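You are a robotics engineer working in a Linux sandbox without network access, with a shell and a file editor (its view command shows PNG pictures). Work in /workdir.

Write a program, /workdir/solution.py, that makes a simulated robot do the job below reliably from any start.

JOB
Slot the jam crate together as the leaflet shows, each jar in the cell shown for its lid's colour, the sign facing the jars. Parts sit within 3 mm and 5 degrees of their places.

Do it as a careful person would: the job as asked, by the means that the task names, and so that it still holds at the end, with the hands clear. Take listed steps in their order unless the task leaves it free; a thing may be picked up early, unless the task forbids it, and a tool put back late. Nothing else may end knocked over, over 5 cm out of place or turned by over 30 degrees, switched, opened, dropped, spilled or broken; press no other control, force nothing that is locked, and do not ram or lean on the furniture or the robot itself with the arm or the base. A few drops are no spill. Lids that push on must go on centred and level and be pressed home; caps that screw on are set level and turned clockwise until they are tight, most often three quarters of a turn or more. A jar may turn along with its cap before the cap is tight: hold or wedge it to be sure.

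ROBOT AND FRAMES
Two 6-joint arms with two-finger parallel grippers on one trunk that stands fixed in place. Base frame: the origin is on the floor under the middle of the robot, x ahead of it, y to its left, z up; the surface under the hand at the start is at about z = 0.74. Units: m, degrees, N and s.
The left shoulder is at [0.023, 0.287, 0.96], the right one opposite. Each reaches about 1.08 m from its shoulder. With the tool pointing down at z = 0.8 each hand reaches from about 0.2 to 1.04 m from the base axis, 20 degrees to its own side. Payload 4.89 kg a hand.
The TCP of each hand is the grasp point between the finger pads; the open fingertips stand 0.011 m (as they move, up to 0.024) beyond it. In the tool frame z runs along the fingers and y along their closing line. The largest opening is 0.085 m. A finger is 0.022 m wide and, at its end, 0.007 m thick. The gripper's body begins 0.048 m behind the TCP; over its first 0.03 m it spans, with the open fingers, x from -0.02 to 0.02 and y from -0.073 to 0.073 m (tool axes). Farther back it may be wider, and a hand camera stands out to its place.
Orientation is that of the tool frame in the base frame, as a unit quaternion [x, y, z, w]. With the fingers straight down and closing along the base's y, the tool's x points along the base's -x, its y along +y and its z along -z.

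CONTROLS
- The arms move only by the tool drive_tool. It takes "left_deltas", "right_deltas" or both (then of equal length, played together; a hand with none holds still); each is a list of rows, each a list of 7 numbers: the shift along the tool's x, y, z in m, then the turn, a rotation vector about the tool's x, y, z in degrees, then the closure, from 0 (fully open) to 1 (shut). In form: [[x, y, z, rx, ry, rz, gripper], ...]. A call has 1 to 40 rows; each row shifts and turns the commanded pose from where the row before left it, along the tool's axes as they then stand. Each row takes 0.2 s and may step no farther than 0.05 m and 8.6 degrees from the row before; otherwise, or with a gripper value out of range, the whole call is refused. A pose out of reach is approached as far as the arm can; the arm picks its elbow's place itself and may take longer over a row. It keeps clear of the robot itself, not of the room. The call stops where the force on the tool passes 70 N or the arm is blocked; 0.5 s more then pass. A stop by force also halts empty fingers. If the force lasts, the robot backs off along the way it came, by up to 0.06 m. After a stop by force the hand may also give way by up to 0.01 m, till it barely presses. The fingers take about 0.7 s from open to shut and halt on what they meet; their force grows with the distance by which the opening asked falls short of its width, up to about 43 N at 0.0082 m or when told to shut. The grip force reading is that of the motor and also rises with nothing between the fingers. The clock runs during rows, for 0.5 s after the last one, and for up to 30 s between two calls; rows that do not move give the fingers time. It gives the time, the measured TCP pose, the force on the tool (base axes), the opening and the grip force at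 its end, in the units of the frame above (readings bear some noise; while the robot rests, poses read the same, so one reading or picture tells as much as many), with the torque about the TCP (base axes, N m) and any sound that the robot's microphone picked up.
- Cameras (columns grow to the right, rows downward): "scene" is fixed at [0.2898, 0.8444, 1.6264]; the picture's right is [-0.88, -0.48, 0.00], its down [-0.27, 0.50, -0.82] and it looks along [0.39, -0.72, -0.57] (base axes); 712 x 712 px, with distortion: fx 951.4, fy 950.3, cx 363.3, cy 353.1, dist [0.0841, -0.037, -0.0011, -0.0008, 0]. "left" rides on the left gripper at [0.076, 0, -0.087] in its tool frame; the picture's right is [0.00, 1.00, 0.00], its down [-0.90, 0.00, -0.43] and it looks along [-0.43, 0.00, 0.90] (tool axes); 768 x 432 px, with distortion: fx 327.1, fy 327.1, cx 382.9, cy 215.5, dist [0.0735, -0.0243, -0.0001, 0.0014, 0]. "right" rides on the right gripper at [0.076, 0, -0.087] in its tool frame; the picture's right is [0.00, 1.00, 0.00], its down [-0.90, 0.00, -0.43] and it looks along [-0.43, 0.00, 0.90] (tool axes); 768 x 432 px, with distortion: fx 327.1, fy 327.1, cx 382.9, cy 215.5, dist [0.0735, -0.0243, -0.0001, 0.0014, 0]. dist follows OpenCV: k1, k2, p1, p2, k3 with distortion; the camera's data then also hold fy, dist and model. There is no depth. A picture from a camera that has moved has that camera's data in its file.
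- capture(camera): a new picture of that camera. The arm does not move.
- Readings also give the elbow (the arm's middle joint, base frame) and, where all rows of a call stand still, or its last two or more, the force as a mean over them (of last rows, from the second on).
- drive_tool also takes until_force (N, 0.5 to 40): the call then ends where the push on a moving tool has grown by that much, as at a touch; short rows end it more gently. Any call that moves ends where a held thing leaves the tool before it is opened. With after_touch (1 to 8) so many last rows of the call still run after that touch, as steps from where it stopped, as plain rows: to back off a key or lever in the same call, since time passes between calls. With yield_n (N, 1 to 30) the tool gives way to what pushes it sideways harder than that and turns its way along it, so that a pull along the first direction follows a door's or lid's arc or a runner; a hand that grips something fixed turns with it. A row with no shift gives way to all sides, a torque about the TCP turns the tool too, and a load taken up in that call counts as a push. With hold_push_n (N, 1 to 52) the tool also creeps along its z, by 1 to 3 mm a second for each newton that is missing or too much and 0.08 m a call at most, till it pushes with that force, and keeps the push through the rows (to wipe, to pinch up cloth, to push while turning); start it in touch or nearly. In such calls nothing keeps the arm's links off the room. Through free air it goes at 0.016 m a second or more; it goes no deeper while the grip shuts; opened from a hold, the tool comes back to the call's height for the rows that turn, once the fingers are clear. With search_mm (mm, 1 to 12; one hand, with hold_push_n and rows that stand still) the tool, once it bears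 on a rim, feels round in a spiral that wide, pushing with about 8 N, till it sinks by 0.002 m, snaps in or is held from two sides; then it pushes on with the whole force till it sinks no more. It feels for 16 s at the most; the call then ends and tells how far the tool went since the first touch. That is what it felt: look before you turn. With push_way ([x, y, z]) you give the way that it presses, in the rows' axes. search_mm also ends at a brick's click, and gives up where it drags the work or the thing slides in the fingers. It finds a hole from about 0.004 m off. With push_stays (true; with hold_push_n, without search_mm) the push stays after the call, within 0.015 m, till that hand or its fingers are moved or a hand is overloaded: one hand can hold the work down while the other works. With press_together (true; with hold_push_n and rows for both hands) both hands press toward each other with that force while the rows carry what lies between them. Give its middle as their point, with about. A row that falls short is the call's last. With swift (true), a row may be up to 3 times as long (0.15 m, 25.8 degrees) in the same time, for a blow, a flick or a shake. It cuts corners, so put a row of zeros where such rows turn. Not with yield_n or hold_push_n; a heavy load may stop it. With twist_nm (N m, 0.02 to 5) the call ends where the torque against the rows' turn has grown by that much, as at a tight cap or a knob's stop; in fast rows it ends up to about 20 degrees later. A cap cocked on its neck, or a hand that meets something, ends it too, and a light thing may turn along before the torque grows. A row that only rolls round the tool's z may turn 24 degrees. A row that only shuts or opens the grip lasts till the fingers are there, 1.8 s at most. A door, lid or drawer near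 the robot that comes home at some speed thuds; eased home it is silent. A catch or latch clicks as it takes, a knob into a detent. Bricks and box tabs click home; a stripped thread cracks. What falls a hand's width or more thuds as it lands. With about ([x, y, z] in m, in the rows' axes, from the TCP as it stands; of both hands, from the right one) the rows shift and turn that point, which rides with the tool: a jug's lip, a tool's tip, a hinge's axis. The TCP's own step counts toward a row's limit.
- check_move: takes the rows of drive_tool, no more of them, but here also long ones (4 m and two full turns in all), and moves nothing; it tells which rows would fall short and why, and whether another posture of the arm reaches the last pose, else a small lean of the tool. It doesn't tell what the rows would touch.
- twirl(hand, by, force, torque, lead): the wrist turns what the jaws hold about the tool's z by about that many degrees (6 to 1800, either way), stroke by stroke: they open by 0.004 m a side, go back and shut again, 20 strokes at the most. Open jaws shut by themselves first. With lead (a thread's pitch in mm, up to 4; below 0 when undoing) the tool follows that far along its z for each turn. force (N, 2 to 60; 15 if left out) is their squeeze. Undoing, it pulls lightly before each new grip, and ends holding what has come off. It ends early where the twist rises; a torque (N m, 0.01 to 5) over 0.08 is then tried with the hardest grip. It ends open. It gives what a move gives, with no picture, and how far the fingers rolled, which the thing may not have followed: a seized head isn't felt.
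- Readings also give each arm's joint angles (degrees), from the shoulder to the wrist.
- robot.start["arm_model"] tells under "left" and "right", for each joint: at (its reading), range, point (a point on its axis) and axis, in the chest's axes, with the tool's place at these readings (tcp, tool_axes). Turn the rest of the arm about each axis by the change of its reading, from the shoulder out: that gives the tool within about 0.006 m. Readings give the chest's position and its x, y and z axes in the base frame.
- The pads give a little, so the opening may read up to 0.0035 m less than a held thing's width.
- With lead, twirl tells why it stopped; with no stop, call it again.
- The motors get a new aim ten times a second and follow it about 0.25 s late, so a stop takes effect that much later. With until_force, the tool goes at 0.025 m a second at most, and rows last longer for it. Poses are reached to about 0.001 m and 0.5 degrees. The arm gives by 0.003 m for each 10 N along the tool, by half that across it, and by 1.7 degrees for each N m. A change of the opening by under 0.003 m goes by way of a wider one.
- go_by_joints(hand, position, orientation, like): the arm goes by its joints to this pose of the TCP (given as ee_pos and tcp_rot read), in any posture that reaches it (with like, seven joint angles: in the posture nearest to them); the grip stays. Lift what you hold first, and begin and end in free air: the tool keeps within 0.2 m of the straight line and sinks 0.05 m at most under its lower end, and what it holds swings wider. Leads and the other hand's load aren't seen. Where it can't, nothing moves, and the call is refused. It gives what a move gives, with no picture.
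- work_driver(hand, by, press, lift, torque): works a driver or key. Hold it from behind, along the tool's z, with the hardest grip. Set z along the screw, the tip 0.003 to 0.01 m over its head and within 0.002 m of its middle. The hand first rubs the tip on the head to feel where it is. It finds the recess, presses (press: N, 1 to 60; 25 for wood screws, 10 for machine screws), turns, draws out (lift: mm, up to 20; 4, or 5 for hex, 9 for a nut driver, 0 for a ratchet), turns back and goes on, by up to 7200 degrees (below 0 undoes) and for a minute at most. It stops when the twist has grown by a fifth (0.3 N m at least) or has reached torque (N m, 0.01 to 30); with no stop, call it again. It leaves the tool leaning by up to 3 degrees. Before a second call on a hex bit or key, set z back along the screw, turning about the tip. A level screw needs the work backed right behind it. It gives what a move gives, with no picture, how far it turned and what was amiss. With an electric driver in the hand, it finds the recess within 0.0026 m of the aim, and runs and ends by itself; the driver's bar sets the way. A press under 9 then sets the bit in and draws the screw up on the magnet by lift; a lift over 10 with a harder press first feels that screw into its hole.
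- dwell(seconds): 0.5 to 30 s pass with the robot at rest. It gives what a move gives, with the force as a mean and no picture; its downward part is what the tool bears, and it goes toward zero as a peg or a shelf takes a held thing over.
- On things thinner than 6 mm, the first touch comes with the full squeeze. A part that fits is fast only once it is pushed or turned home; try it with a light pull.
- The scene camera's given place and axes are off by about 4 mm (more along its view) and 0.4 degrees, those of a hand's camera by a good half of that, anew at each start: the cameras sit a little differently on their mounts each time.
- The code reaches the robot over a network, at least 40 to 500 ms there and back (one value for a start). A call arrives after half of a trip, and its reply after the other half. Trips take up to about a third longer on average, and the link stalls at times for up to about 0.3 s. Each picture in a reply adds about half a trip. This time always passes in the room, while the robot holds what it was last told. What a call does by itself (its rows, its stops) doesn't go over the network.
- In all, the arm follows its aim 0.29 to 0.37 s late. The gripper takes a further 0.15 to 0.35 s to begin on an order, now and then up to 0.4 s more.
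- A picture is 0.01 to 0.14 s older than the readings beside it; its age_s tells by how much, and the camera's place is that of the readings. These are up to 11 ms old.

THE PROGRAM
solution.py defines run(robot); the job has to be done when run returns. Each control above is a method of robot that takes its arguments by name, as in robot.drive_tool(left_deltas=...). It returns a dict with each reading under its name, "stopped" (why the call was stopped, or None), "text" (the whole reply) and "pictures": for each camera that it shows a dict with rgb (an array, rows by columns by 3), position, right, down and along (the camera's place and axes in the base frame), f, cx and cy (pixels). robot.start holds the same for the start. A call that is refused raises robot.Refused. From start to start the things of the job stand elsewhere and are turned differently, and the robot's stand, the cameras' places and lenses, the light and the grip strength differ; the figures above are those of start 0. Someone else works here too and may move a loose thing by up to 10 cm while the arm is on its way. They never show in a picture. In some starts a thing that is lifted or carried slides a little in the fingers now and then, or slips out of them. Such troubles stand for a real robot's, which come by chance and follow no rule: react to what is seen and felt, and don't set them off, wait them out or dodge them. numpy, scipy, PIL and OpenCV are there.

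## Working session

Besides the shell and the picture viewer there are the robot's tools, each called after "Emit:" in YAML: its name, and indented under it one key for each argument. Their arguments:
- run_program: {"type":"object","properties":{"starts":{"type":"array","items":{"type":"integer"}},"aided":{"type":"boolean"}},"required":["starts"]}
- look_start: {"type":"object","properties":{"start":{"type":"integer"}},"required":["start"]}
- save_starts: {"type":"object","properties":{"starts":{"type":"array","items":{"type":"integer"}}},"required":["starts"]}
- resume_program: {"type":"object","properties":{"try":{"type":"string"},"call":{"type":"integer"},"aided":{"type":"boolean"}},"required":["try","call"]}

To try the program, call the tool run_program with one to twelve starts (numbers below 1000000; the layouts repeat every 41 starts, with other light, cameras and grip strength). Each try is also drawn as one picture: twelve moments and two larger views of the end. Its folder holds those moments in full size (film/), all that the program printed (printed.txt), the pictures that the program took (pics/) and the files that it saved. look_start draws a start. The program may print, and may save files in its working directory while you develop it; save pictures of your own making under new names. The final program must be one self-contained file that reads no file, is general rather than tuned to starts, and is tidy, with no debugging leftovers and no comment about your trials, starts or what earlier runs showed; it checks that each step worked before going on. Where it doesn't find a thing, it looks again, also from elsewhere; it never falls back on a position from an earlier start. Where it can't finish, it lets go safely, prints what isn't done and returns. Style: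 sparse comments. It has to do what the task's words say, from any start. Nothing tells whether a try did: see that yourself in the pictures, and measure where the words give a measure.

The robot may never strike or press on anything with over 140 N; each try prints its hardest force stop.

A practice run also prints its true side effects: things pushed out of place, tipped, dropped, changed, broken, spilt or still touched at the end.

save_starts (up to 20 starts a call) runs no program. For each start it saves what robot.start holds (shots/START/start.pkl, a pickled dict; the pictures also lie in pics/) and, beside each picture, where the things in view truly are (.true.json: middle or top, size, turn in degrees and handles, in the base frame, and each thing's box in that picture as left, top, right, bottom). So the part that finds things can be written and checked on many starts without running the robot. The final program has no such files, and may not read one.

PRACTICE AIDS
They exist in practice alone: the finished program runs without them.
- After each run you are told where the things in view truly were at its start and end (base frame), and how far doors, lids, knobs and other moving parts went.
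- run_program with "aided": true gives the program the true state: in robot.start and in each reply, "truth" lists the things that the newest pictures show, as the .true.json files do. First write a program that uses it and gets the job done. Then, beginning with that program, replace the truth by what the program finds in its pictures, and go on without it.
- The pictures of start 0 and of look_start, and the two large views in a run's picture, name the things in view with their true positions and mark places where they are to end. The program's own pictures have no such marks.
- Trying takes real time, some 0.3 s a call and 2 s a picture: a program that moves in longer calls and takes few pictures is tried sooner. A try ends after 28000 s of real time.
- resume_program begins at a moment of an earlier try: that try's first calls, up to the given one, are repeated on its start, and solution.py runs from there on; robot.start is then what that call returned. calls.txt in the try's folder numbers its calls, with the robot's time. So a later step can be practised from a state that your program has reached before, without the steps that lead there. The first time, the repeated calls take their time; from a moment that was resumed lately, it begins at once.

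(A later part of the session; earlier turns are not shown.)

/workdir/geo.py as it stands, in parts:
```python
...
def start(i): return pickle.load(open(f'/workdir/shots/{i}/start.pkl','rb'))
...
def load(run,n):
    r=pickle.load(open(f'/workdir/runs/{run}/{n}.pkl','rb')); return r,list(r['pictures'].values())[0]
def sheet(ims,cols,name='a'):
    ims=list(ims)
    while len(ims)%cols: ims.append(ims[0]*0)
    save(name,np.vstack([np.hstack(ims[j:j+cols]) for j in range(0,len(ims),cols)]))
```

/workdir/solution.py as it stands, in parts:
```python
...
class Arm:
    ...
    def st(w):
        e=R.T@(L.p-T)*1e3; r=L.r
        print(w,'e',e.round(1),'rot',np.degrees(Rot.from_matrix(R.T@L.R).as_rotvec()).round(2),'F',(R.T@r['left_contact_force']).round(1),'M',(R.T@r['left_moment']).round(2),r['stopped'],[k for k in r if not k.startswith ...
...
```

```bash
cd /workdir; python3 - <<'E'
from geo import *
ims=[]
for n in ('r3','r4','r5','h0','h1'):
    r,p=load('004_start7',n)
    print(n,p['position'],[(t['centre'],t['tilt']) for t in r['truth'] if t['name']=='crate end'])
    ims.append(cv2.resize(p['rgb'][:,333:433],None,fx=2,fy=2))
for n in 'abc':
    r,p=load('005_start7',n)
    print(n,p['position'],[(t['centre'],t['tilt']) for t in r['truth'] if t['name']=='crate end'])
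    ims.append(cv2.resize(p['rgb'][:,333:433],None,fx=2,fy=2))
sheet(ims,8)
E
```

```text
r3 [0.6734 0.4258 0.8766] [([0.674, 0.35, 0.773], 0), ([0.71, 0.35, 0.773], 0)]
r4 [0.6734 0.4258 0.8766] [([0.674, 0.35, 0.773], 0), ([0.71, 0.35, 0.773], 0)]
r5 [0.6734 0.4282 1.0374] [([0.674, 0.352, 0.935], 0), ([0.71, 0.35, 0.773], 0)]
h0 [0.7403 0.1545 0.9369] [([0.816, 0.15, 0.827], 0), ([0.71, 0.35, 0.773], 0)]
h1 [0.7404 0.1556 0.8874] [([0.816, 0.151, 0.777], 0), ([0.71, 0.35, 0.773], 0)]
a [0.734  0.1563 0.8765] [([0.81, 0.152, 0.767], 0), ([0.71, 0.35, 0.773], 0)]
b [0.7373 0.1586 0.8758] [([0.813, 0.154, 0.766], 0), ([0.71, 0.35, 0.773], 0)]
c [0.7371 0.158  0.8754] [([0.813, 0.153, 0.766], 0), ([0.71, 0.35, 0.773], 0)]
```

View /workdir/view/a.png

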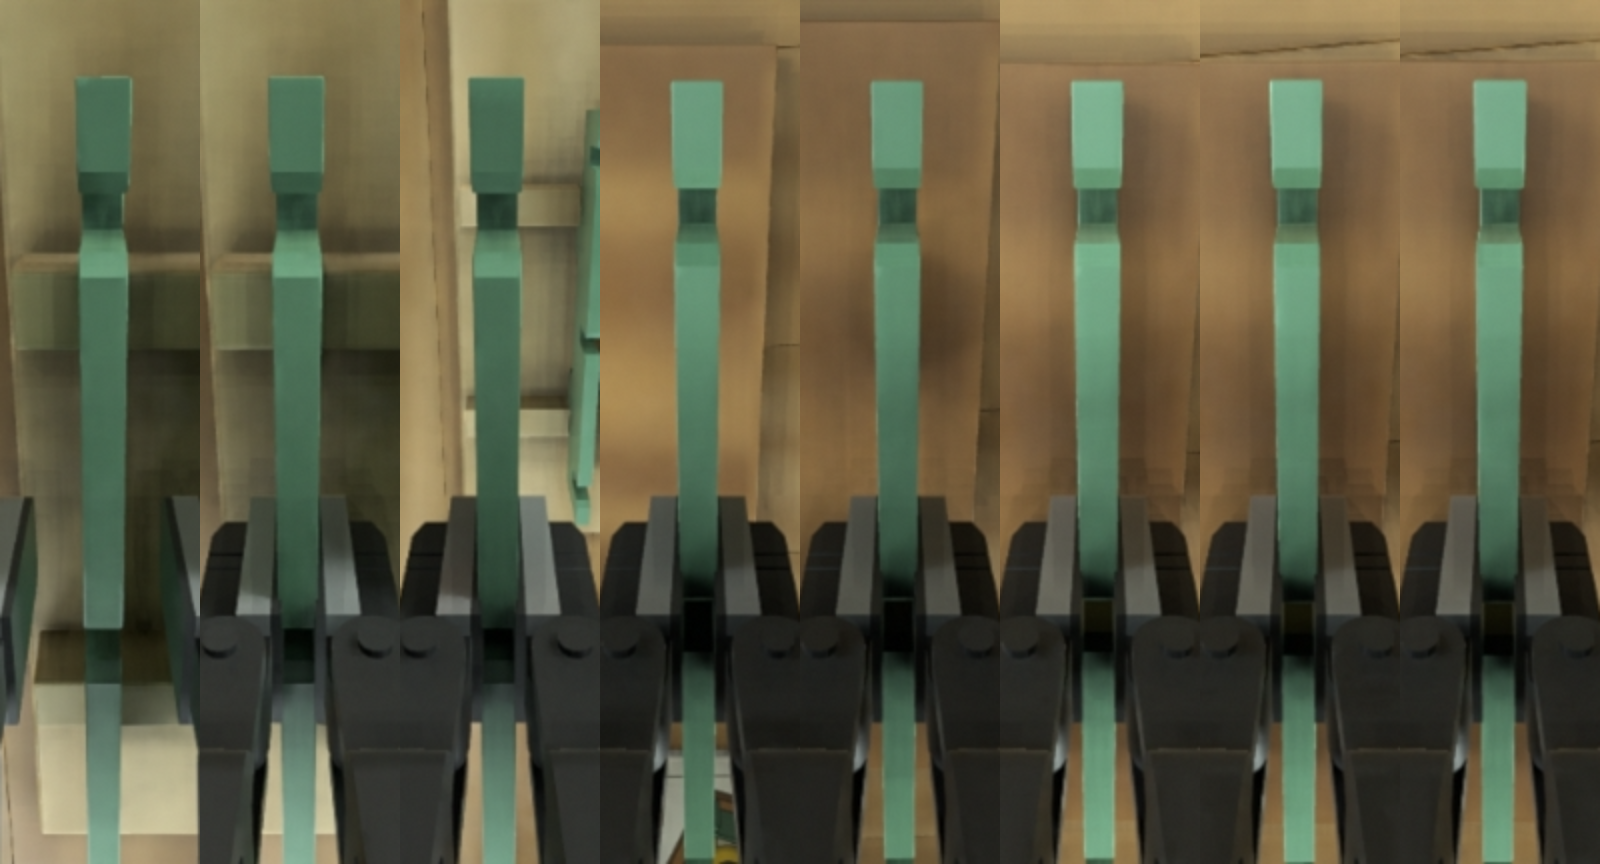

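```bash
cd /workdir; cat > dev/lib1.py <<'E'
import numpy as np, cv2, pickle, time, os
from scipy.spatial.transform import Rotation as Rot
np.set_printoptions(precision=4, suppress=True, linewidth=160)
def down(a, lean=0.0):
    a=np.radians(a); x=np.array([np.cos(a),np.sin(a),0]); z=np.array([0,0,-1.])
    R=np.c_[x,np.cross(z,x),z]
    return R@Rot.from_euler('y',lean,degrees=True).as_matrix()
class W: truth=[]; hook=None
class Arm:
    def __init__(s,rob,side):
        s.rob=rob; s.side=side; s.r=rob.start; s.g=0.0; s.cp=s.p; s.cR=s.R
    @property
    def p(s): return np.array(s.r[s.side+'_ee_pos'])
    @property
    def R(s): return Rot.from_quat(s.r[s.side+'_tcp_rot']).as_matrix()
    @property
    def w(s): return s.r[s.side+'_grip_width']
    def rows(s,p,R,step=0.04,ang=8):
        p0,R0=s.cp,s.cR
        rv=Rot.from_matrix(R0.T@R).as_rotvec()
        n=int(max(1,np.ceil(np.linalg.norm(p-p0)/step),np.ceil(np.degrees(np.linalg.norm(rv))/ang)))
        out=[]
        for i in range(n):
            Ri=R0@Rot.from_rotvec(rv*i/n).as_matrix()
            out.append([*map(float,Ri.T@(p-p0)/n),*map(float,np.degrees(rv)/n),s.g])
        return out
    def drive(s,rows,**k):
        s.r=s.rob.drive_tool(**{s.side+'_deltas':rows},**k)
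        for r in rows:
            s.cp=s.cp+s.cR@r[:3]; s.cR=s.cR@Rot.from_rotvec(r[3:6],degrees=True).as_matrix()
        if s.r['stopped'] or 'hold_push_n' in k or np.linalg.norm(s.cp-s.p)>.004:
            s.cp=s.p
            if np.degrees(Rot.from_matrix(s.cR.T@s.R).magnitude())>1: s.cR=s.R
        extra={k:v for k,v in s.r.items() if not k.startswith(('left','right','chest')) and k not in('t','text','stopped','truth','pictures')}
        if extra: print('   extra',s.r['t'],extra)
        if W.hook: W.hook(s)
        return s.r
    def go(s,p,R=None,step=0.04,**k):
        p=np.array(p,float); R=s.cR if R is None else R
        rows=s.rows(p,R,step)
        for i in range(0,len(rows),40): s.drive(rows[i:i+40],**k)
        return s.r['stopped']
    def grip(s,g):
        s.g=g; s.drive([[0,0,0,0,0,0,g]])
    def cap(s,name=None,cam=None):
        r=s.rob.capture(camera=cam or s.side)
        if name: pickle.dump(r,open(name+'.pkl','wb'))
        return r
E
cat > dev/e3.py <<'E'
def run(robot):
    L=Arm(robot,'left'); R=Arm(robot,'right')
    known=[dict(t) for t in robot.start['truth']]; st={'held':None}
    def hook(a):
        for t in a.r.get('truth',[]):
            c=[k for k in known if k['name']==t['name']]
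            if not c: known.append(dict(t)); continue
            k=min(c,key=lambda k:np.linalg.norm(np.subtract(k['centre'],t['centre'])))
            if st['held'] is not None and t['name']==st['held']['name'] and np.linalg.norm(np.subtract(k['centre'],t['centre']))>.002: k=st['held']
            if k is not st['held'] and np.linalg.norm(np.subtract(k['centre'],t['centre']))>.003:
                print('MOVED',a.r['t'],t['name'],k['centre'],t['centre'],k['yaw'],t['yaw'],t['tilt'],'hand',a.side,a.p)
            k.update(t)
    W.hook=hook
    def rel(a,w):
        k=st['held']; print('  ',w,a.r['t'],np.round(a.R.T@(k['centre']-a.p)*1e3).tolist(),'tilt',k['tilt'],'w',a.w,a.r[a.side+'_grip_force'],'z',k['centre'][2],(a.r['stopped'] or '')[:110])
    R.go([0.45,-0.5,1.05]); L.go([0.6,0.35,1.05]); L.cap(cam='scene'); L.cap(); L.grip(.7)
    ps=sorted([k for k in known if k['name'] in('crate end','short divider')],key=lambda k:k['centre'][0])
    for k in ps:
        print(k['name'],k['centre'])
        L.g=.7; L.go(np.add(k['centre'],[0,0,.1]),down(k['yaw']+180))
        L.go(np.add(k['centre'],[0,0,.08]),down(k['yaw']+180))
        c=np.array(k['centre']); Rg=down(k['yaw']+180)
        L.go(c+[0,0,.016],Rg,step=.02,until_force=10); st['held']=k; L.grip(1); rel(L,'grip')
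        L.go(c+[0,0,.07],step=.015); rel(L,'lift')
        if L.w>.003:
            for j,d in enumerate(([0,-.1,.11],[0,-.25,.11],[0,-.1,.11],[0,0,.07])):
                L.go(c+d,down(k['yaw']+180+(45,90,45,0)[j])); rel(L,'carry')
                if L.w<.003: break
        if L.w>.003:
            L.go(c+[0,0,.012],step=.004,until_force=4); rel(L,'down')
        L.grip(.7); rel(L,'open'); st['held']=None; L.go(L.cp+[0,0,.08])
    L.go([0.45,0.5,1.05],down(180)); R.go([0.65,-0.3,1.05]); R.cap(); R.cap(cam='scene')
    for k in [k for k in known if k['name'].endswith('jar')]:
        c=np.array(k['centre'])
        if k['tilt'] or np.hypot(c[0]-.06,c[1]+.42)>.89: continue
        print(k['name'],k['centre'])
        R.g=.15; R.go(c+[0,0,.16]);R.go(np.add(k['centre'],[0,0,.09]))
        c=np.array(k['centre']); R.go(c+[0,0,.034],step=.02,until_force=10); st['held']=k; R.grip(1); rel(R,'grip')
        R.go(c+[0,0,.14],step=.02); rel(R,'lift')
        if R.w>.02:
            for d in ([-.02,.1,.14],[-.04,.2,.14],[-.02,.1,.14],[0,0,.14]):
                R.go(c+d); rel(R,'carry')
                if R.w<.02: break
        if R.w>.02: R.go(c+[0,0,.05]); R.go(c+[0,0,.03],step=.004,until_force=4); rel(R,'down')
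        R.grip(.15); rel(R,'open'); st['held']=None; R.go(c+[0,0,.16])
E
cat dev/lib1.py dev/e3.py > solution.py
```

```text
(no output)
```

Emit:
run_program:
  starts: [0,1,2,3,4,5]
  aided: true

```text
start 0: the program ran to its end; ended at 160 s after 83 calls; force stops 0; side effects: none; picture: runs/006_start0/film.png
truly, at the start (base frame, m): jam crate base middle [0.701, -0.083, 0.746], turned 111.0 degrees; crate end middle [0.674, 0.2, 0.773], turned -90.0 degrees; short divider middle [0.746, 0.2, 0.773], turned -90.0 degrees; short divider middle [0.782, 0.2, 0.773], turned -90.0 degrees; crate end middle [0.71, 0.2, 0.773], turned -90.0 degrees; crate side middle [0.818, 0.2, 0.768], turned -90.0 degrees; long divider middle [0.89, 0.2, 0.768], turned -90.0 degrees; crate side middle [0.854, 0.2, 0.768], turned -90.0 degrees; crate sign middle [0.926, 0.2, 0.817], turned -90.0 degrees; strawberry taster jar middle [0.974, -0.583, 0.778], turned 111.0 degrees; lemon curd taster jar middle [0.634, -0.355, 0.778], turned -139.0 degrees; gooseberry taster jar middle [0.678, -0.497, 0.778], turned -88.0 degrees; bilberry taster jar middle [1.034, -0.366, 0.778], turned 119.0 degrees; damson taster jar middle [0.904, -0.025, 0.778], turned 74.0 degrees; taster jar board middle [0.813, -0.385, 0.744], turned -90.0 degrees; crate panel stand middle [0.8, 0.2, 0.753], turned -90.0 degrees
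truly, at the end (base frame, m): jam crate base middle [0.701, -0.083, 0.746], turned 111.0 degrees; crate end middle [0.674, 0.2, 0.773], turned 90.0 degrees; short divider middle [0.746, 0.199, 0.773], turned 90.0 degrees; short divider middle [0.782, 0.202, 0.773], turned 90.0 degrees; crate end middle [0.71, 0.199, 0.773], turned 90.0 degrees; crate side middle [0.818, 0.2, 0.768], turned -90.0 degrees; long divider middle [0.89, 0.2, 0.768], turned -90.0 degrees; crate side middle [0.854, 0.2, 0.768], turned -90.0 degrees; crate sign middle [0.926, 0.2, 0.817], turned -90.0 degrees; strawberry taster jar middle [0.974, -0.583, 0.778], turned 111.0 degrees; apricot taster jar middle [0.793, -0.5, 0.786], turned 54.0 degrees; lemon curd taster jar middle [0.632, -0.356, 0.778], turned -142.0 degrees; gooseberry taster jar middle [0.679, -0.495, 0.778], turned -87.0 degrees; bilberry taster jar middle [1.034, -0.366, 0.778], turned 119.0 degrees; damson taster jar middle [0.904, -0.025, 0.778], turned 74.0 degrees; taster jar board middle [0.813, -0.385, 0.744], turned -90.0 degrees

short divider [0.782, 0.2, 0.773]
   grip 96.2 [-1.0, -0.0, 16.0] tilt 0 w 0.0062 41.8 z 0.774 
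   lift 97.8 [-1.0, -0.0, 16.0] tilt 0 w 0.0062 41.7 z 0.828 
   carry 99.7 [-1.0, 0.0, 16.0] tilt 0 w 0.0062 41.2 z 0.867 
   carry 102.8 [-1.0, -0.0, 17.0] tilt 0 w 0.0062 41.4 z 0.866 
   carry 104.8 [-1.0, -0.0, 16.0] tilt 0 w 0.0062 41.4 z 0.868 
   carry 106.2 [-1.0, -0.0, 16.0] tilt 0 w 0.0062 41.3 z 0.828 
   extra 110.0 {'stopped in row 15 (left hand)': "the force on the tool changed by as much as was asked; the commanded pose now lies on the row's line, as far along as the tool got"}
   down 110.0 [-1.0, -0.0, 17.0] tilt 0 w 0.0062 41.4 z 0.773 stopped in row 15 (left hand): the force on the tool changed by as much as was asked; the commanded pose now l
   open 111.3 [-1.0, -0.0, 17.0] tilt 0 w 0.0261 0.0 z 0.773 
lemon curd taster jar [0.634, -0.355, 0.778]
   grip 126.3 [1.0, -0.0, 33.0] tilt 0 w 0.0511 40.4 z 0.778 
   lift 128.2 [1.0, 0.0, 41.0] tilt 0 w 0.0434 40.3 z 0.876 
   carry 129.5 [1.0, 0.0, 41.0] tilt 0 w 0.0434 40.5 z 0.875 
   carry 130.9 [1.0, -0.0, 40.0] tilt 1 w 0.0434 40.9 z 0.877 
   carry 132.2 [1.0, -0.0, 40.0] tilt 0 w 0.0434 40.2 z 0.877 
   carry 133.5 [1.0, 0.0, 40.0] tilt 0 w 0.0434 40.8 z 0.876 
   extra 136.4 {'stopped in row 5 (right hand)': "the force on the tool changed by as much as was asked; the commanded pose now lies on the row's line, as far along as the tool got"}
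   down 136.4 [1.0, 0.0, 41.0] tilt 0 w 0.0434 40.6 z 0.778 stopped in row 5 (right hand): the force on the tool changed by as much as was asked; the commanded pose now l
   open 137.9 [2.0, 0.0, 41.0] tilt 0 w 0.0727 0.0 z 0.778 
gooseberry taster jar [0.678, -0.497, 0.778]
   grip 147.1 [-1.0, 0.0, 36.0] tilt 0 w 0.0482 42.5 z 0.778 
   lift 149.0 [-1.0, 0.0, 40.0] tilt 0 w 0.0436 41.4 z 0.877 
   carry 150.3 [-1.0, 0.0, 40.0] tilt 0 w 0.0436 41.6 z 0.879 
   carry 151.7 [-0.0, 0.0, 41.0] tilt 0 w 0.0436 41.3 z 0.881 
   carry 153.0 [-1.0, 0.0, 40.0] tilt 0 w 0.0436 41.9 z 0.875 
   carry 154.3 [-1.0, 0.0, 40.0] tilt 0 w 0.0436 41.4 z 0.875 
   extra 157.0 {'stopped in row 4 (right hand)': "the force on the tool changed by as much as was asked; the commanded pose now lies on the row's line, as far along as the tool got"}
   down 157.0 [-1.0, 0.0, 40.0] tilt 0 w 0.0436 41.1 z 0.778 stopped in row 4 (right hand): the force on the tool changed by as much as was asked; the commanded pose now l
   open 158.4 [-1.0, 0.0, 40.0] tilt 0 w 0.0727 0.1 z 0.778

start 1: the program ran to its end; ended at 153 s after 94 calls; force stops 0; side effects: none; picture: runs/006_start1/film.png
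truly, at the start (base frame, m): jam crate base middle [0.849, 0.079, 0.746], turned -91.0 degrees; crate end middle [0.675, 0.385, 0.773], turned -87.0 degrees; short divider middle [0.747, 0.389, 0.773], turned -87.0 degrees; short divider middle [0.783, 0.391, 0.773], turned -87.0 degrees; crate end middle [0.711, 0.387, 0.773], turned -87.0 degrees; crate side middle [0.819, 0.393, 0.768], turned -87.0 degrees; long divider middle [0.891, 0.397, 0.768], turned -87.0 degrees; crate side middle [0.855, 0.395, 0.768], turned -87.0 degrees; crate sign middle [0.927, 0.399, 0.817], turned -87.0 degrees; strawberry taster jar middle [1.076, -0.301, 0.778], turned -147.0 degrees; apricot taster jar middle [0.726, -0.126, 0.786], turned 131.0 degrees; lemon curd taster jar middle [0.984, -0.391, 0.778], turned 16.0 degrees; gooseberry taster jar middle [0.868, -0.182, 0.786], turned 64.0 degrees; bilberry taster jar middle [0.654, 0.016, 0.778], turned -129.0 degrees; damson taster jar middle [0.866, -0.393, 0.778], turned 19.0 degrees; crate panel stand middle [0.801, 0.392, 0.753], turned -87.0 degrees
truly, at the end (base frame, m): jam crate base middle [0.849, 0.079, 0.746], turned -91.0 degrees; crate end middle [0.675, 0.386, 0.773], turned 93.0 degrees; short divider middle [0.747, 0.389, 0.773], turned -87.0 degrees; short divider middle [0.783, 0.391, 0.773], turned -87.0 degrees; crate end middle [0.712, 0.387, 0.773], turned -87.0 degrees; crate side middle [0.819, 0.393, 0.768], turned -87.0 degrees; long divider middle [0.891, 0.397, 0.768], turned -87.0 degrees; crate side middle [0.855, 0.395, 0.768], turned -87.0 degrees; crate sign middle [0.927, 0.399, 0.817], turned -87.0 degrees; strawberry taster jar middle [1.076, -0.301, 0.778], turned -147.0 degrees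; apricot taster jar middle [0.725, -0.13, 0.786], turned 129.0 degrees; lemon curd taster jar middle [0.984, -0.391, 0.778], turned 16.0 degrees; gooseberry taster jar middle [0.873, -0.181, 0.786], turned 63.0 degrees; bilberry taster jar middle [0.652, 0.014, 0.778], turned -126.0 degrees; damson taster jar middle [0.862, -0.393, 0.778], turned 19.0 degrees; crate panel stand middle [0.801, 0.392, 0.753], turned -87.0 degrees
ed pose now lies on the row's line, as far along as the tool got"}
   down 82.7 [0.0, -1.0, 40.0] tilt 0 w 0.0437 25.2 z 0.786 stopped in row 5 (right hand): the force on the tool changed by as much as was asked; the commanded pose now l
   open 84.2 [1.0, -0.0, 40.0] tilt 0 w 0.0728 0.1 z 0.786 
gooseberry taster jar [0.868, -0.182, 0.786]
   grip 93.4 [-4.0, -0.0, 33.0] tilt 0 w 0.0508 24.1 z 0.786 
   lift 95.3 [-4.0, 0.0, 41.0] tilt 0 w 0.043 25.1 z 0.882 
   carry 96.7 [-3.0, 0.0, 41.0] tilt 0 w 0.043 24.6 z 0.883 
   carry 98.0 [-3.0, -0.0, 41.0] tilt 0 w 0.043 24.1 z 0.884 
   carry 99.4 [-3.0, -0.0, 41.0] tilt 0 w 0.043 24.5 z 0.884 
   carry 100.7 [-3.0, -0.0, 41.0] tilt 0 w 0.043 24.5 z 0.883 
   extra 103.4 {'stopped in row 4 (right hand)': "the force on the tool changed by as much as was asked; the commanded pose now lies on the row's line, as far along as the tool got"}
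   down 103.4 [-4.0, 0.0, 41.0] tilt 0 w 0.043 25.4 z 0.786 stopped in row 4 (right hand): the force on the tool changed by as much as was asked; the commanded pose now l
   open 104.9 [-3.0, -1.0, 41.0] tilt 0 w 0.0725 0.0 z 0.786 
bilberry taster jar [0.654, 0.016, 0.778]
   grip 114.9 [-1.0, -1.0, 37.0] tilt 0 w 0.0472 25.6 z 0.778 
   lift 116.8 [0.0, 0.0, 40.0] tilt 0 w 0.0435 24.7 z 0.877 
   carry 118.2 [0.0, -0.0, 39.0] tilt 0 w 0.0435 24.7 z 0.881 
   carry 119.5 [-0.0, -0.0, 40.0] tilt 0 w 0.0435 25.2 z 0.88 
   carry 120.9 [0.0, 0.0, 40.0] tilt 0 w 0.0435 24.7 z 0.878 
   carry 122.2 [-0.0, -0.0, 39.0] tilt 0 w 0.0435 24.2 z 0.879 
   extra 125.3 {'stopped in row 6 (right hand)': "the force on the tool changed by as much as was asked; the commanded pose now lies on the row's line, as far along as the tool got"}
   down 125.3 [-0.0, -0.0, 40.0] tilt 0 w 0.0435 24.4 z 0.778 stopped in row 6 (right hand): the force on the tool changed by as much as was asked; the commanded pose now l
   open 126.8 [-0.0, -0.0, 40.0] tilt 0 w 0.072 0.1 z 0.778 
damson taster jar [0.866, -0.393, 0.778]
   grip 137.9 [3.0, -0.0, 30.0] tilt 0 w 0.0537 25.8 z 0.778 
   lift 139.9 [4.0, 0.0, 30.0] tilt 0 w 0.0537 25.6 z 0.888 
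   carry 141.2 [4.0, -0.0, 30.0] tilt 0 w 0.0537 25.8 z 0.886 
   carry 142.5 [3.0, -0.0, 30.0] tilt 0 w 0.0537 25.9 z 0.886 
   carry 144.8 [4.0, -1.0, 30.0] tilt 0 w 0.0537 26.0 z 0.889 
   carry 146.2 [3.0, 0.0, 30.0] tilt 0 w 0.0537 25.6 z 0.887 
   down 150.4 [4.0, 0.0, 31.0] tilt 0 w 0.0537 25.5 z 0.778 
   open 151.9 [4.0, 0.0, 31.0] tilt 0 w 0.0728 0.0 z 0.778

start 2: the program ran to its end; ended at 277 s after 135 calls; force stops 0; side effects: none; picture: runs/006_start2/film.png
truly, at the start (base frame, m): jam crate base middle [0.823, 0.126, 0.746], turned -92.0 degrees; crate end middle [0.674, 0.4, 0.773], turned -90.0 degrees; short divider middle [0.746, 0.4, 0.773], turned -90.0 degrees; short divider middle [0.782, 0.4, 0.773], turned -90.0 degrees; crate end middle [0.71, 0.4, 0.773], turned -90.0 degrees; crate side middle [0.818, 0.4, 0.768], turned -90.0 degrees; long divider middle [0.89, 0.4, 0.768], turned -90.0 degrees; crate side middle [0.854, 0.4, 0.768], turned -90.0 degrees; crate sign middle [0.926, 0.4, 0.817], turned -90.0 degrees; strawberry taster jar middle [0.889, -0.122, 0.786], turned 92.0 degrees; apricot taster jar middle [0.664, -0.336, 0.778], turned 4.0 degrees; lemon curd taster jar middle [0.889, -0.306, 0.786], turned -140.0 degrees; gooseberry taster jar middle [0.84, -0.412, 0.778], turned 85.0 degrees; bilberry taster jar middle [0.777, -0.105, 0.786], turned -173.0 degrees; damson taster jar middle [0.652, -0.033, 0.778], turned 28.0 degrees; crate panel stand middle [0.8, 0.4, 0.753], turned -90.0 degrees
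truly, at the end (base frame, m): jam crate base middle [0.823, 0.126, 0.746], turned -92.0 degrees; crate end middle [0.674, 0.401, 0.773], turned 90.0 degrees; short divider middle [0.747, 0.401, 0.773], turned 90.0 degrees; short divider middle [0.783, 0.401, 0.773], turned 90.0 degrees; crate end middle [0.71, 0.401, 0.773], turned 90.0 degrees; crate side middle [0.818, 0.4, 0.768], turned -90.0 degrees; long divider middle [0.89, 0.4, 0.768], turned -90.0 degrees; crate side middle [0.854, 0.4, 0.768], turned -90.0 degrees; crate sign middle [0.926, 0.4, 0.817], turned -90.0 degrees; strawberry taster jar middle [0.889, -0.121, 0.786], turned 94.0 degrees; apricot taster jar middle [0.668, -0.334, 0.778], turned 7.0 degrees; lemon curd taster jar middle [0.891, -0.307, 0.786], turned -144.0 degrees; gooseberry taster jar middle [0.841, -0.413, 0.778], turned 80.0 degrees; bilberry taster jar middle [0.779, -0.105, 0.786], turned -170.0 degrees; damson taster jar middle [0.655, -0.032, 0.778], turned 32.0 degrees; taster jar board middle [0.805, -0.19, 0.744], turned -90.0 degrees
ry taster jar [0.84, -0.412, 0.778]
   grip 211.8 [-1.0, -1.0, 35.0] tilt 0 w 0.0486 35.2 z 0.778 
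   lift 214.0 [-1.0, -0.0, 41.0] tilt 0 w 0.043 39.7 z 0.876 
   carry 215.5 [-1.0, 0.0, 43.0] tilt 0 w 0.043 38.8 z 0.873 
   carry 217.1 [-1.0, 0.0, 43.0] tilt 0 w 0.043 39.1 z 0.876 
   carry 218.7 [-1.0, -0.0, 43.0] tilt 0 w 0.043 39.3 z 0.876 
   carry 221.2 [-1.0, 0.0, 43.0] tilt 0 w 0.043 39.0 z 0.876 
   extra 225.2 {'stopped in row 4 (right hand)': "the force on the tool changed by as much as was asked; the commanded pose now lies on the row's line, as far along as the tool got"}
   down 225.2 [-2.0, 0.0, 43.0] tilt 0 w 0.043 38.8 z 0.778 stopped in row 4 (right hand): the force on the tool changed by as much as was asked; the commanded pose now l
   open 227.0 [-1.0, -0.0, 43.0] tilt 0 w 0.0722 0.1 z 0.778 
bilberry taster jar [0.777, -0.105, 0.786]
   grip 237.9 [-0.0, 0.0, 38.0] tilt 0 w 0.0453 40.4 z 0.786 
   lift 240.1 [-0.0, 0.0, 40.0] tilt 0 w 0.0433 41.7 z 0.881 
   carry 241.6 [-1.0, -0.0, 40.0] tilt 0 w 0.0433 41.4 z 0.886 
   carry 243.1 [-1.0, -0.0, 40.0] tilt 0 w 0.0433 41.2 z 0.889 
   carry 244.7 [-1.0, 0.0, 40.0] tilt 0 w 0.0433 41.6 z 0.888 
   carry 246.4 [-1.0, -0.0, 40.0] tilt 0 w 0.0433 41.2 z 0.887 
   extra 249.8 {'stopped in row 5 (right hand)': "the force on the tool changed by as much as was asked; the commanded pose now lies on the row's line, as far along as the tool got"}
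   down 249.8 [-1.0, 0.0, 40.0] tilt 1 w 0.0433 41.3 z 0.786 stopped in row 5 (right hand): the force on the tool changed by as much as was asked; the commanded pose now l
   open 251.5 [-1.0, 0.0, 41.0] tilt 0 w 0.0723 0.0 z 0.786 
damson taster jar [0.652, -0.033, 0.778]
   grip 261.7 [-2.0, 0.0, 35.0] tilt 0 w 0.0493 39.1 z 0.778 
   lift 263.8 [-1.0, -0.0, 40.0] tilt 0 w 0.0436 40.3 z 0.878 
   carry 265.5 [-2.0, -0.0, 39.0] tilt 0 w 0.0436 40.5 z 0.88 
   carry 267.0 [-1.0, -0.0, 40.0] tilt 0 w 0.0436 39.9 z 0.879 
   carry 268.7 [-2.0, 0.0, 40.0] tilt 0 w 0.0436 40.5 z 0.877 
   carry 270.2 [-2.0, 0.0, 40.0] tilt 0 w 0.0436 40.0 z 0.878 
   extra 273.5 {'stopped in row 5 (right hand)': "the force on the tool changed by as much as was asked; the commanded pose now lies on the row's line, as far along as the tool got"}
   down 273.5 [-1.0, 0.0, 40.0] tilt 0 w 0.0436 39.6 z 0.778 stopped in row 5 (right hand): the force on the tool changed by as much as was asked; the commanded pose now l
   open 275.1 [-2.0, -1.0, 40.0] tilt 0 w 0.0729 0.1 z 0.778

start 3: the program ran to its end; ended at 209 s after 93 calls; force stops 0; side effects: none; picture: runs/006_start3/film.png
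truly, at the start (base frame, m): jam crate base middle [0.747, 0.018, 0.746], turned -4.0 degrees; crate end middle [0.724, 0.35, 0.773], turned -90.0 degrees; short divider middle [0.796, 0.35, 0.773], turned -90.0 degrees; short divider middle [0.832, 0.35, 0.773], turned -90.0 degrees; crate end middle [0.76, 0.35, 0.773], turned -90.0 degrees; crate side middle [0.868, 0.35, 0.768], turned -90.0 degrees; long divider middle [0.94, 0.35, 0.768], turned -90.0 degrees; crate side middle [0.904, 0.35, 0.768], turned -90.0 degrees; crate sign middle [0.976, 0.35, 0.817], turned -90.0 degrees; strawberry taster jar middle [0.917, -0.393, 0.782], turned -71.0 degrees; apricot taster jar middle [0.974, 0.074, 0.778], turned -150.0 degrees; lemon curd taster jar middle [0.721, -0.331, 0.778], turned -98.0 degrees; gooseberry taster jar middle [0.864, -0.214, 0.786], turned -108.0 degrees; bilberry taster jar middle [0.81, -0.454, 0.778], turned 118.0 degrees; damson taster jar middle [1.091, -0.294, 0.778], turned 54.0 degrees; taster jar board middle [0.855, -0.24, 0.744], turned -90.0 degrees
truly, at the end (base frame, m): jam crate base middle [0.747, 0.018, 0.746], turned -4.0 degrees; crate end middle [0.737, 0.157, 0.743], turned -12.0 degrees; short divider middle [0.799, 0.35, 0.773], turned 90.0 degrees; short divider middle [0.836, 0.351, 0.773], turned 90.0 degrees; crate end middle [0.764, 0.352, 0.791], turned 85.0 degrees; crate side middle [0.871, 0.35, 0.768], turned -90.0 degrees; long divider middle [0.943, 0.349, 0.768], turned -90.0 degrees; crate side middle [0.907, 0.35, 0.768], turned -90.0 degrees; crate sign middle [0.979, 0.349, 0.817], turned -90.0 degrees; strawberry taster jar middle [0.917, -0.393, 0.782], turned -71.0 degrees; apricot taster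 jar middle [0.974, 0.074, 0.778], turned -150.0 degrees; lemon curd taster jar middle [0.723, -0.328, 0.778], turned -98.0 degrees; gooseberry taster jar middle [0.864, -0.215, 0.786], turned -108.0 degrees; bilberry taster jar middle [0.811, -0.454, 0.778], turned 118.0 degrees; damson taster jar middle [1.091, -0.294, 0.778], turned 54.0 degrees; taster jar board middle [0.855, -0.24, 0.744], turned -90.0 degrees
mon curd taster jar [0.721, -0.331, 0.778]
   grip 139.0 [-3.0, 0.0, 34.0] tilt 0 w 0.05 45.0 z 0.778 
   lift 141.3 [-2.0, -0.0, 34.0] tilt 0 w 0.05 44.6 z 0.883 
   carry 143.0 [-2.0, 0.0, 34.0] tilt 0 w 0.05 44.7 z 0.883 
   carry 144.6 [-3.0, -0.0, 33.0] tilt 0 w 0.05 44.1 z 0.884 
   carry 146.3 [-2.0, 0.0, 34.0] tilt 0 w 0.05 43.9 z 0.884 
   carry 148.1 [-3.0, 0.0, 33.0] tilt 0 w 0.05 43.2 z 0.884 
   extra 152.2 {'stopped in row 6 (right hand)': "the force on the tool changed by as much as was asked; the commanded pose now lies on the row's line, as far along as the tool got"}
   down 152.2 [-2.0, -0.0, 34.0] tilt 0 w 0.05 43.5 z 0.778 stopped in row 6 (right hand): the force on the tool changed by as much as was asked; the commanded pose now l
   open 154.0 [-2.0, -0.0, 34.0] tilt 0 w 0.0718 0.1 z 0.778 
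gooseberry taster jar [0.864, -0.214, 0.786]
   grip 165.3 [-0.0, -0.0, 35.0] tilt 0 w 0.0484 44.1 z 0.786 
   lift 167.6 [0.0, 0.0, 36.0] tilt 0 w 0.0484 44.0 z 0.89 
   carry 169.3 [-0.0, -0.0, 36.0] tilt 0 w 0.0484 44.1 z 0.89 
   carry 171.1 [-0.0, 0.0, 35.0] tilt 0 w 0.0484 44.3 z 0.89 
   carry 172.8 [-0.0, 0.0, 35.0] tilt 0 w 0.0484 44.6 z 0.891 
   carry 174.4 [-0.0, 0.0, 36.0] tilt 0 w 0.0484 44.2 z 0.891 
   extra 178.2 {'stopped in row 5 (right hand)': "the force on the tool changed by as much as was asked; the commanded pose now lies on the row's line, as far along as the tool got"}
   down 178.2 [-0.0, -0.0, 36.0] tilt 0 w 0.048 43.9 z 0.786 stopped in row 5 (right hand): the force on the tool changed by as much as was asked; the commanded pose now l
   open 179.9 [-0.0, -0.0, 36.0] tilt 0 w 0.0723 0.1 z 0.786 
bilberry taster jar [0.81, -0.454, 0.778]
   grip 191.6 [-1.0, -0.0, 36.0] tilt 0 w 0.0482 44.4 z 0.778 
   lift 193.9 [-1.0, 1.0, 36.0] tilt 0 w 0.0482 44.2 z 0.883 
   carry 195.6 [-1.0, 0.0, 36.0] tilt 0 w 0.0482 44.4 z 0.884 
   carry 197.4 [-1.0, -0.0, 36.0] tilt 0 w 0.0482 44.5 z 0.882 
   carry 199.1 [-1.0, 1.0, 36.0] tilt 0 w 0.0482 44.6 z 0.882 
   carry 200.8 [-1.0, -0.0, 36.0] tilt 0 w 0.0482 44.3 z 0.883 
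   extra 204.7 {'stopped in row 5 (right hand)': "the force on the tool changed by as much as was asked; the commanded pose now lies on the row's line, as far along as the tool got"}
   down 204.7 [-0.0, -0.0, 36.0] tilt 0 w 0.0482 44.3 z 0.778 stopped in row 5 (right hand): the force on the tool changed by as much as was asked; the commanded pose now l
   open 206.7 [-1.0, -0.0, 37.0] tilt 0 w 0.0722 0.0 z 0.778

start 4: the program ran to its end; ended at 289 s after 122 calls; force stops 0; side effects: none; picture: runs/006_start4/film.png
truly, at the start (base frame, m): jam crate base middle [0.846, -0.02, 0.746], turned -101.0 degrees; crate end middle [0.674, 0.25, 0.773], turned -90.0 degrees; short divider middle [0.746, 0.25, 0.773], turned -90.0 degrees; short divider middle [0.782, 0.25, 0.773], turned -90.0 degrees; crate end middle [0.71, 0.25, 0.773], turned -90.0 degrees; crate side middle [0.818, 0.25, 0.768], turned -90.0 degrees; long divider middle [0.89, 0.25, 0.768], turned -90.0 degrees; crate side middle [0.854, 0.25, 0.768], turned -90.0 degrees; crate sign middle [0.926, 0.25, 0.817], turned -90.0 degrees; strawberry taster jar middle [0.775, -0.279, 0.786], turned -86.0 degrees; apricot taster jar middle [0.805, -0.437, 0.786], turned -117.0 degrees; lemon curd taster jar middle [0.916, -0.548, 0.778], turned -25.0 degrees; gooseberry taster jar middle [0.664, -0.303, 0.778], turned 19.0 degrees; bilberry taster jar middle [0.69, -0.439, 0.782], turned 109.0 degrees; damson taster jar middle [0.681, -0.213, 0.778], turned 38.0 degrees; crate panel stand middle [0.8, 0.25, 0.753], turned -90.0 degrees
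truly, at the end (base frame, m): jam crate base middle [0.846, -0.02, 0.746], turned -101.0 degrees; crate end middle [0.674, 0.251, 0.773], turned 90.0 degrees; short divider middle [0.745, 0.251, 0.773], turned 90.0 degrees; short divider middle [0.782, 0.251, 0.773], turned 90.0 degrees; crate end middle [0.709, 0.25, 0.773], turned 90.0 degrees; crate side middle [0.818, 0.25, 0.768], turned -90.0 degrees; long divider middle [0.89, 0.25, 0.768], turned -90.0 degrees; crate side middle [0.854, 0.25, 0.768], turned -90.0 degrees; crate sign middle [0.926, 0.25, 0.817], turned -90.0 degrees; strawberry taster jar middle [0.775, -0.279, 0.786], turned -83.0 degrees; apricot taster jar middle [0.804, -0.436, 0.786], turned -118.0 degrees; lemon curd taster jar middle [0.915, -0.548, 0.778], turned -25.0 degrees; gooseberry taster jar middle [0.665, -0.303, 0.778], turned 18.0 degrees; bilberry taster jar middle [0.69, -0.439, 0.782], turned 109.0 degrees; damson taster jar middle [0.681, -0.214, 0.778], turned 35.0 degrees; taster jar board middle [0.805, -0.34, 0.744], turned -90.0 degrees
 curd taster jar [0.916, -0.548, 0.778]
   grip 215.2 [2.0, -0.0, 37.0] tilt 0 w 0.0468 40.6 z 0.778 
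   lift 217.6 [2.0, 0.0, 41.0] tilt 0 w 0.0438 41.6 z 0.877 
   carry 219.5 [2.0, 0.0, 40.0] tilt 0 w 0.0438 41.7 z 0.877 
   carry 221.3 [1.0, 0.0, 40.0] tilt 0 w 0.0438 41.7 z 0.878 
   carry 223.2 [1.0, 0.0, 40.0] tilt 0 w 0.0438 41.6 z 0.877 
   carry 225.1 [2.0, -0.0, 40.0] tilt 0 w 0.0438 41.4 z 0.877 
   extra 229.0 {'stopped in row 5 (right hand)': "the force on the tool changed by as much as was asked; the commanded pose now lies on the row's line, as far along as the tool got"}
   down 229.0 [1.0, -0.0, 40.0] tilt 0 w 0.0438 41.5 z 0.778 stopped in row 5 (right hand): the force on the tool changed by as much as was asked; the commanded pose now l
   open 231.0 [1.0, -0.0, 40.0] tilt 0 w 0.073 0.1 z 0.778 
gooseberry taster jar [0.664, -0.303, 0.778]
   grip 244.0 [0.0, -0.0, 36.0] tilt 0 w 0.0486 38.7 z 0.778 
   lift 246.4 [0.0, -1.0, 40.0] tilt 0 w 0.0435 41.7 z 0.878 
   carry 248.2 [-0.0, -0.0, 40.0] tilt 0 w 0.0435 41.5 z 0.877 
   carry 250.0 [1.0, -0.0, 40.0] tilt 0 w 0.0435 41.5 z 0.878 
   carry 251.9 [0.0, -1.0, 40.0] tilt 0 w 0.0435 41.2 z 0.878 
   carry 253.8 [0.0, -0.0, 40.0] tilt 0 w 0.0435 41.4 z 0.877 
   extra 257.7 {'stopped in row 5 (right hand)': "the force on the tool changed by as much as was asked; the commanded pose now lies on the row's line, as far along as the tool got"}
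   down 257.7 [0.0, -0.0, 40.0] tilt 0 w 0.0435 41.6 z 0.778 stopped in row 5 (right hand): the force on the tool changed by as much as was asked; the commanded pose now l
   open 259.6 [0.0, -0.0, 40.0] tilt 0 w 0.0726 0.1 z 0.778 
damson taster jar [0.681, -0.213, 0.778]
   grip 271.2 [-1.0, -0.0, 37.0] tilt 0 w 0.0465 41.4 z 0.778 
   lift 273.7 [-0.0, -0.0, 40.0] tilt 0 w 0.0443 42.3 z 0.878 
   carry 275.5 [-0.0, -0.0, 39.0] tilt 0 w 0.0443 42.1 z 0.879 
   carry 277.3 [-0.0, 0.0, 40.0] tilt 0 w 0.0443 42.1 z 0.878 
   carry 279.2 [-1.0, 1.0, 39.0] tilt 0 w 0.0443 41.9 z 0.88 
   carry 281.0 [0.0, 1.0, 39.0] tilt 0 w 0.0443 41.3 z 0.88 
   extra 285.1 {'stopped in row 5 (right hand)': "the force on the tool changed by as much as was asked; the commanded pose now lies on the row's line, as far along as the tool got"}
   down 285.1 [-1.0, -0.0, 39.0] tilt 0 w 0.0443 42.0 z 0.778 stopped in row 5 (right hand): the force on the tool changed by as much as was asked; the commanded pose now l
   open 287.1 [-1.0, -0.0, 40.0] tilt 0 w 0.0727 0.1 z 0.778

start 5: the program ran to its end; ended at 267 s after 135 calls; force stops 0; side effects: none; picture: runs/006_start5/film.png
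truly, at the start (base frame, m): jam crate base middle [0.825, 0.013, 0.746], turned 74.0 degrees; crate end middle [0.674, 0.3, 0.773], turned -90.0 degrees; short divider middle [0.746, 0.3, 0.773], turned -90.0 degrees; short divider middle [0.782, 0.3, 0.773], turned -90.0 degrees; crate end middle [0.71, 0.3, 0.773], turned -90.0 degrees; crate side middle [0.818, 0.3, 0.768], turned -90.0 degrees; long divider middle [0.89, 0.3, 0.768], turned -90.0 degrees; crate side middle [0.854, 0.3, 0.768], turned -90.0 degrees; crate sign middle [0.926, 0.3, 0.817], turned -90.0 degrees; strawberry taster jar middle [0.797, -0.294, 0.786], turned 121.0 degrees; apricot taster jar middle [0.633, -0.148, 0.778], turned -21.0 degrees; lemon curd taster jar middle [0.788, -0.421, 0.786], turned -120.0 degrees; gooseberry taster jar middle [0.654, -0.277, 0.778], turned 133.0 degrees; bilberry taster jar middle [0.695, -0.493, 0.778], turned 34.0 degrees; damson taster jar middle [0.902, -0.358, 0.786], turned -5.0 degrees; crate panel stand middle [0.8, 0.3, 0.753], turned -90.0 degrees
truly, at the end (base frame, m): jam crate base middle [0.825, 0.013, 0.746], turned 74.0 degrees; crate end middle [0.675, 0.301, 0.773], turned 90.0 degrees; short divider middle [0.747, 0.301, 0.773], turned 90.0 degrees; short divider middle [0.783, 0.3, 0.773], turned 90.0 degrees; crate end middle [0.711, 0.3, 0.773], turned 90.0 degrees; crate side middle [0.819, 0.3, 0.768], turned -90.0 degrees; long divider middle [0.891, 0.3, 0.768], turned -90.0 degrees; crate side middle [0.855, 0.3, 0.768], turned -90.0 degrees; crate sign middle [0.927, 0.3, 0.817], turned -90.0 degrees; strawberry taster jar middle [0.795, -0.294, 0.786], turned 123.0 degrees; apricot taster jar middle [0.633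, -0.148, 0.778], turned -20.0 degrees; lemon curd taster jar middle [0.79, -0.422, 0.786], turned -123.0 degrees; gooseberry taster jar middle [0.657, -0.276, 0.778], turned 133.0 degrees; bilberry taster jar middle [0.692, -0.493, 0.778], turned 34.0 degrees; damson taster jar middle [0.901, -0.359, 0.786], turned -8.0 degrees; taster jar board middle [0.822, -0.295, 0.744], turned -93.0 degrees
oseberry taster jar [0.654, -0.277, 0.778]
   grip 205.9 [-2.0, 0.0, 36.0] tilt 0 w 0.0488 36.7 z 0.778 
   lift 208.0 [-2.0, 1.0, 41.0] tilt 0 w 0.0438 39.0 z 0.877 
   carry 209.5 [-2.0, -0.0, 41.0] tilt 0 w 0.0438 39.5 z 0.877 
   carry 210.9 [-2.0, -0.0, 40.0] tilt 0 w 0.0438 39.0 z 0.879 
   carry 212.4 [-1.0, -0.0, 40.0] tilt 0 w 0.0438 39.6 z 0.877 
   carry 213.9 [-2.0, 0.0, 41.0] tilt 0 w 0.0438 39.4 z 0.875 
   extra 217.1 {'stopped in row 5 (right hand)': "the force on the tool changed by as much as was asked; the commanded pose now lies on the row's line, as far along as the tool got"}
   down 217.1 [-2.0, -0.0, 41.0] tilt 0 w 0.0438 38.7 z 0.778 stopped in row 5 (right hand): the force on the tool changed by as much as was asked; the commanded pose now l
   open 218.6 [-2.0, -0.0, 41.0] tilt 0 w 0.0721 0.1 z 0.778 
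bilberry taster jar [0.695, -0.493, 0.778]
   grip 228.9 [3.0, -1.0, 38.0] tilt 0 w 0.0451 38.7 z 0.778 
   lift 231.0 [3.0, 0.0, 39.0] tilt 0 w 0.0439 34.0 z 0.878 
   carry 232.4 [2.0, -0.0, 39.0] tilt 0 w 0.0439 33.3 z 0.877 
   carry 233.9 [3.0, 0.0, 39.0] tilt 0 w 0.0439 33.9 z 0.878 
   carry 235.4 [3.0, -0.0, 39.0] tilt 0 w 0.0439 33.3 z 0.88 
   carry 236.8 [2.0, 0.0, 39.0] tilt 0 w 0.0439 33.4 z 0.88 
   extra 240.2 {'stopped in row 6 (right hand)': "the force on the tool changed by as much as was asked; the commanded pose now lies on the row's line, as far along as the tool got"}
   down 240.2 [3.0, 1.0, 39.0] tilt 0 w 0.0439 33.1 z 0.778 stopped in row 6 (right hand): the force on the tool changed by as much as was asked; the commanded pose now l
   open 241.9 [3.0, 0.0, 39.0] tilt 0 w 0.0723 0.1 z 0.778 
damson taster jar [0.902, -0.358, 0.786]
   grip 252.6 [0.0, 0.0, 36.0] tilt 0 w 0.0473 36.2 z 0.786 
   lift 254.7 [-0.0, -0.0, 40.0] tilt 0 w 0.0433 40.0 z 0.885 
   carry 256.1 [1.0, -0.0, 40.0] tilt 0 w 0.0433 39.9 z 0.887 
   carry 257.7 [0.0, -0.0, 41.0] tilt 0 w 0.0433 39.4 z 0.884 
   carry 259.2 [0.0, -0.0, 40.0] tilt 0 w 0.0433 39.8 z 0.888 
   carry 260.7 [0.0, 1.0, 40.0] tilt 0 w 0.0433 38.8 z 0.888 
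   extra 264.0 {'stopped in row 6 (right hand)': "the force on the tool changed by as much as was asked; the commanded pose now lies on the row's line, as far along as the tool got"}
   down 264.0 [1.0, -0.0, 40.0] tilt 0 w 0.0433 39.7 z 0.786 stopped in row 6 (right hand): the force on the tool changed by as much as was asked; the commanded pose now l
   open 265.8 [0.0, -0.0, 41.0] tilt 0 w 0.0724 0.0 z 0.786
```

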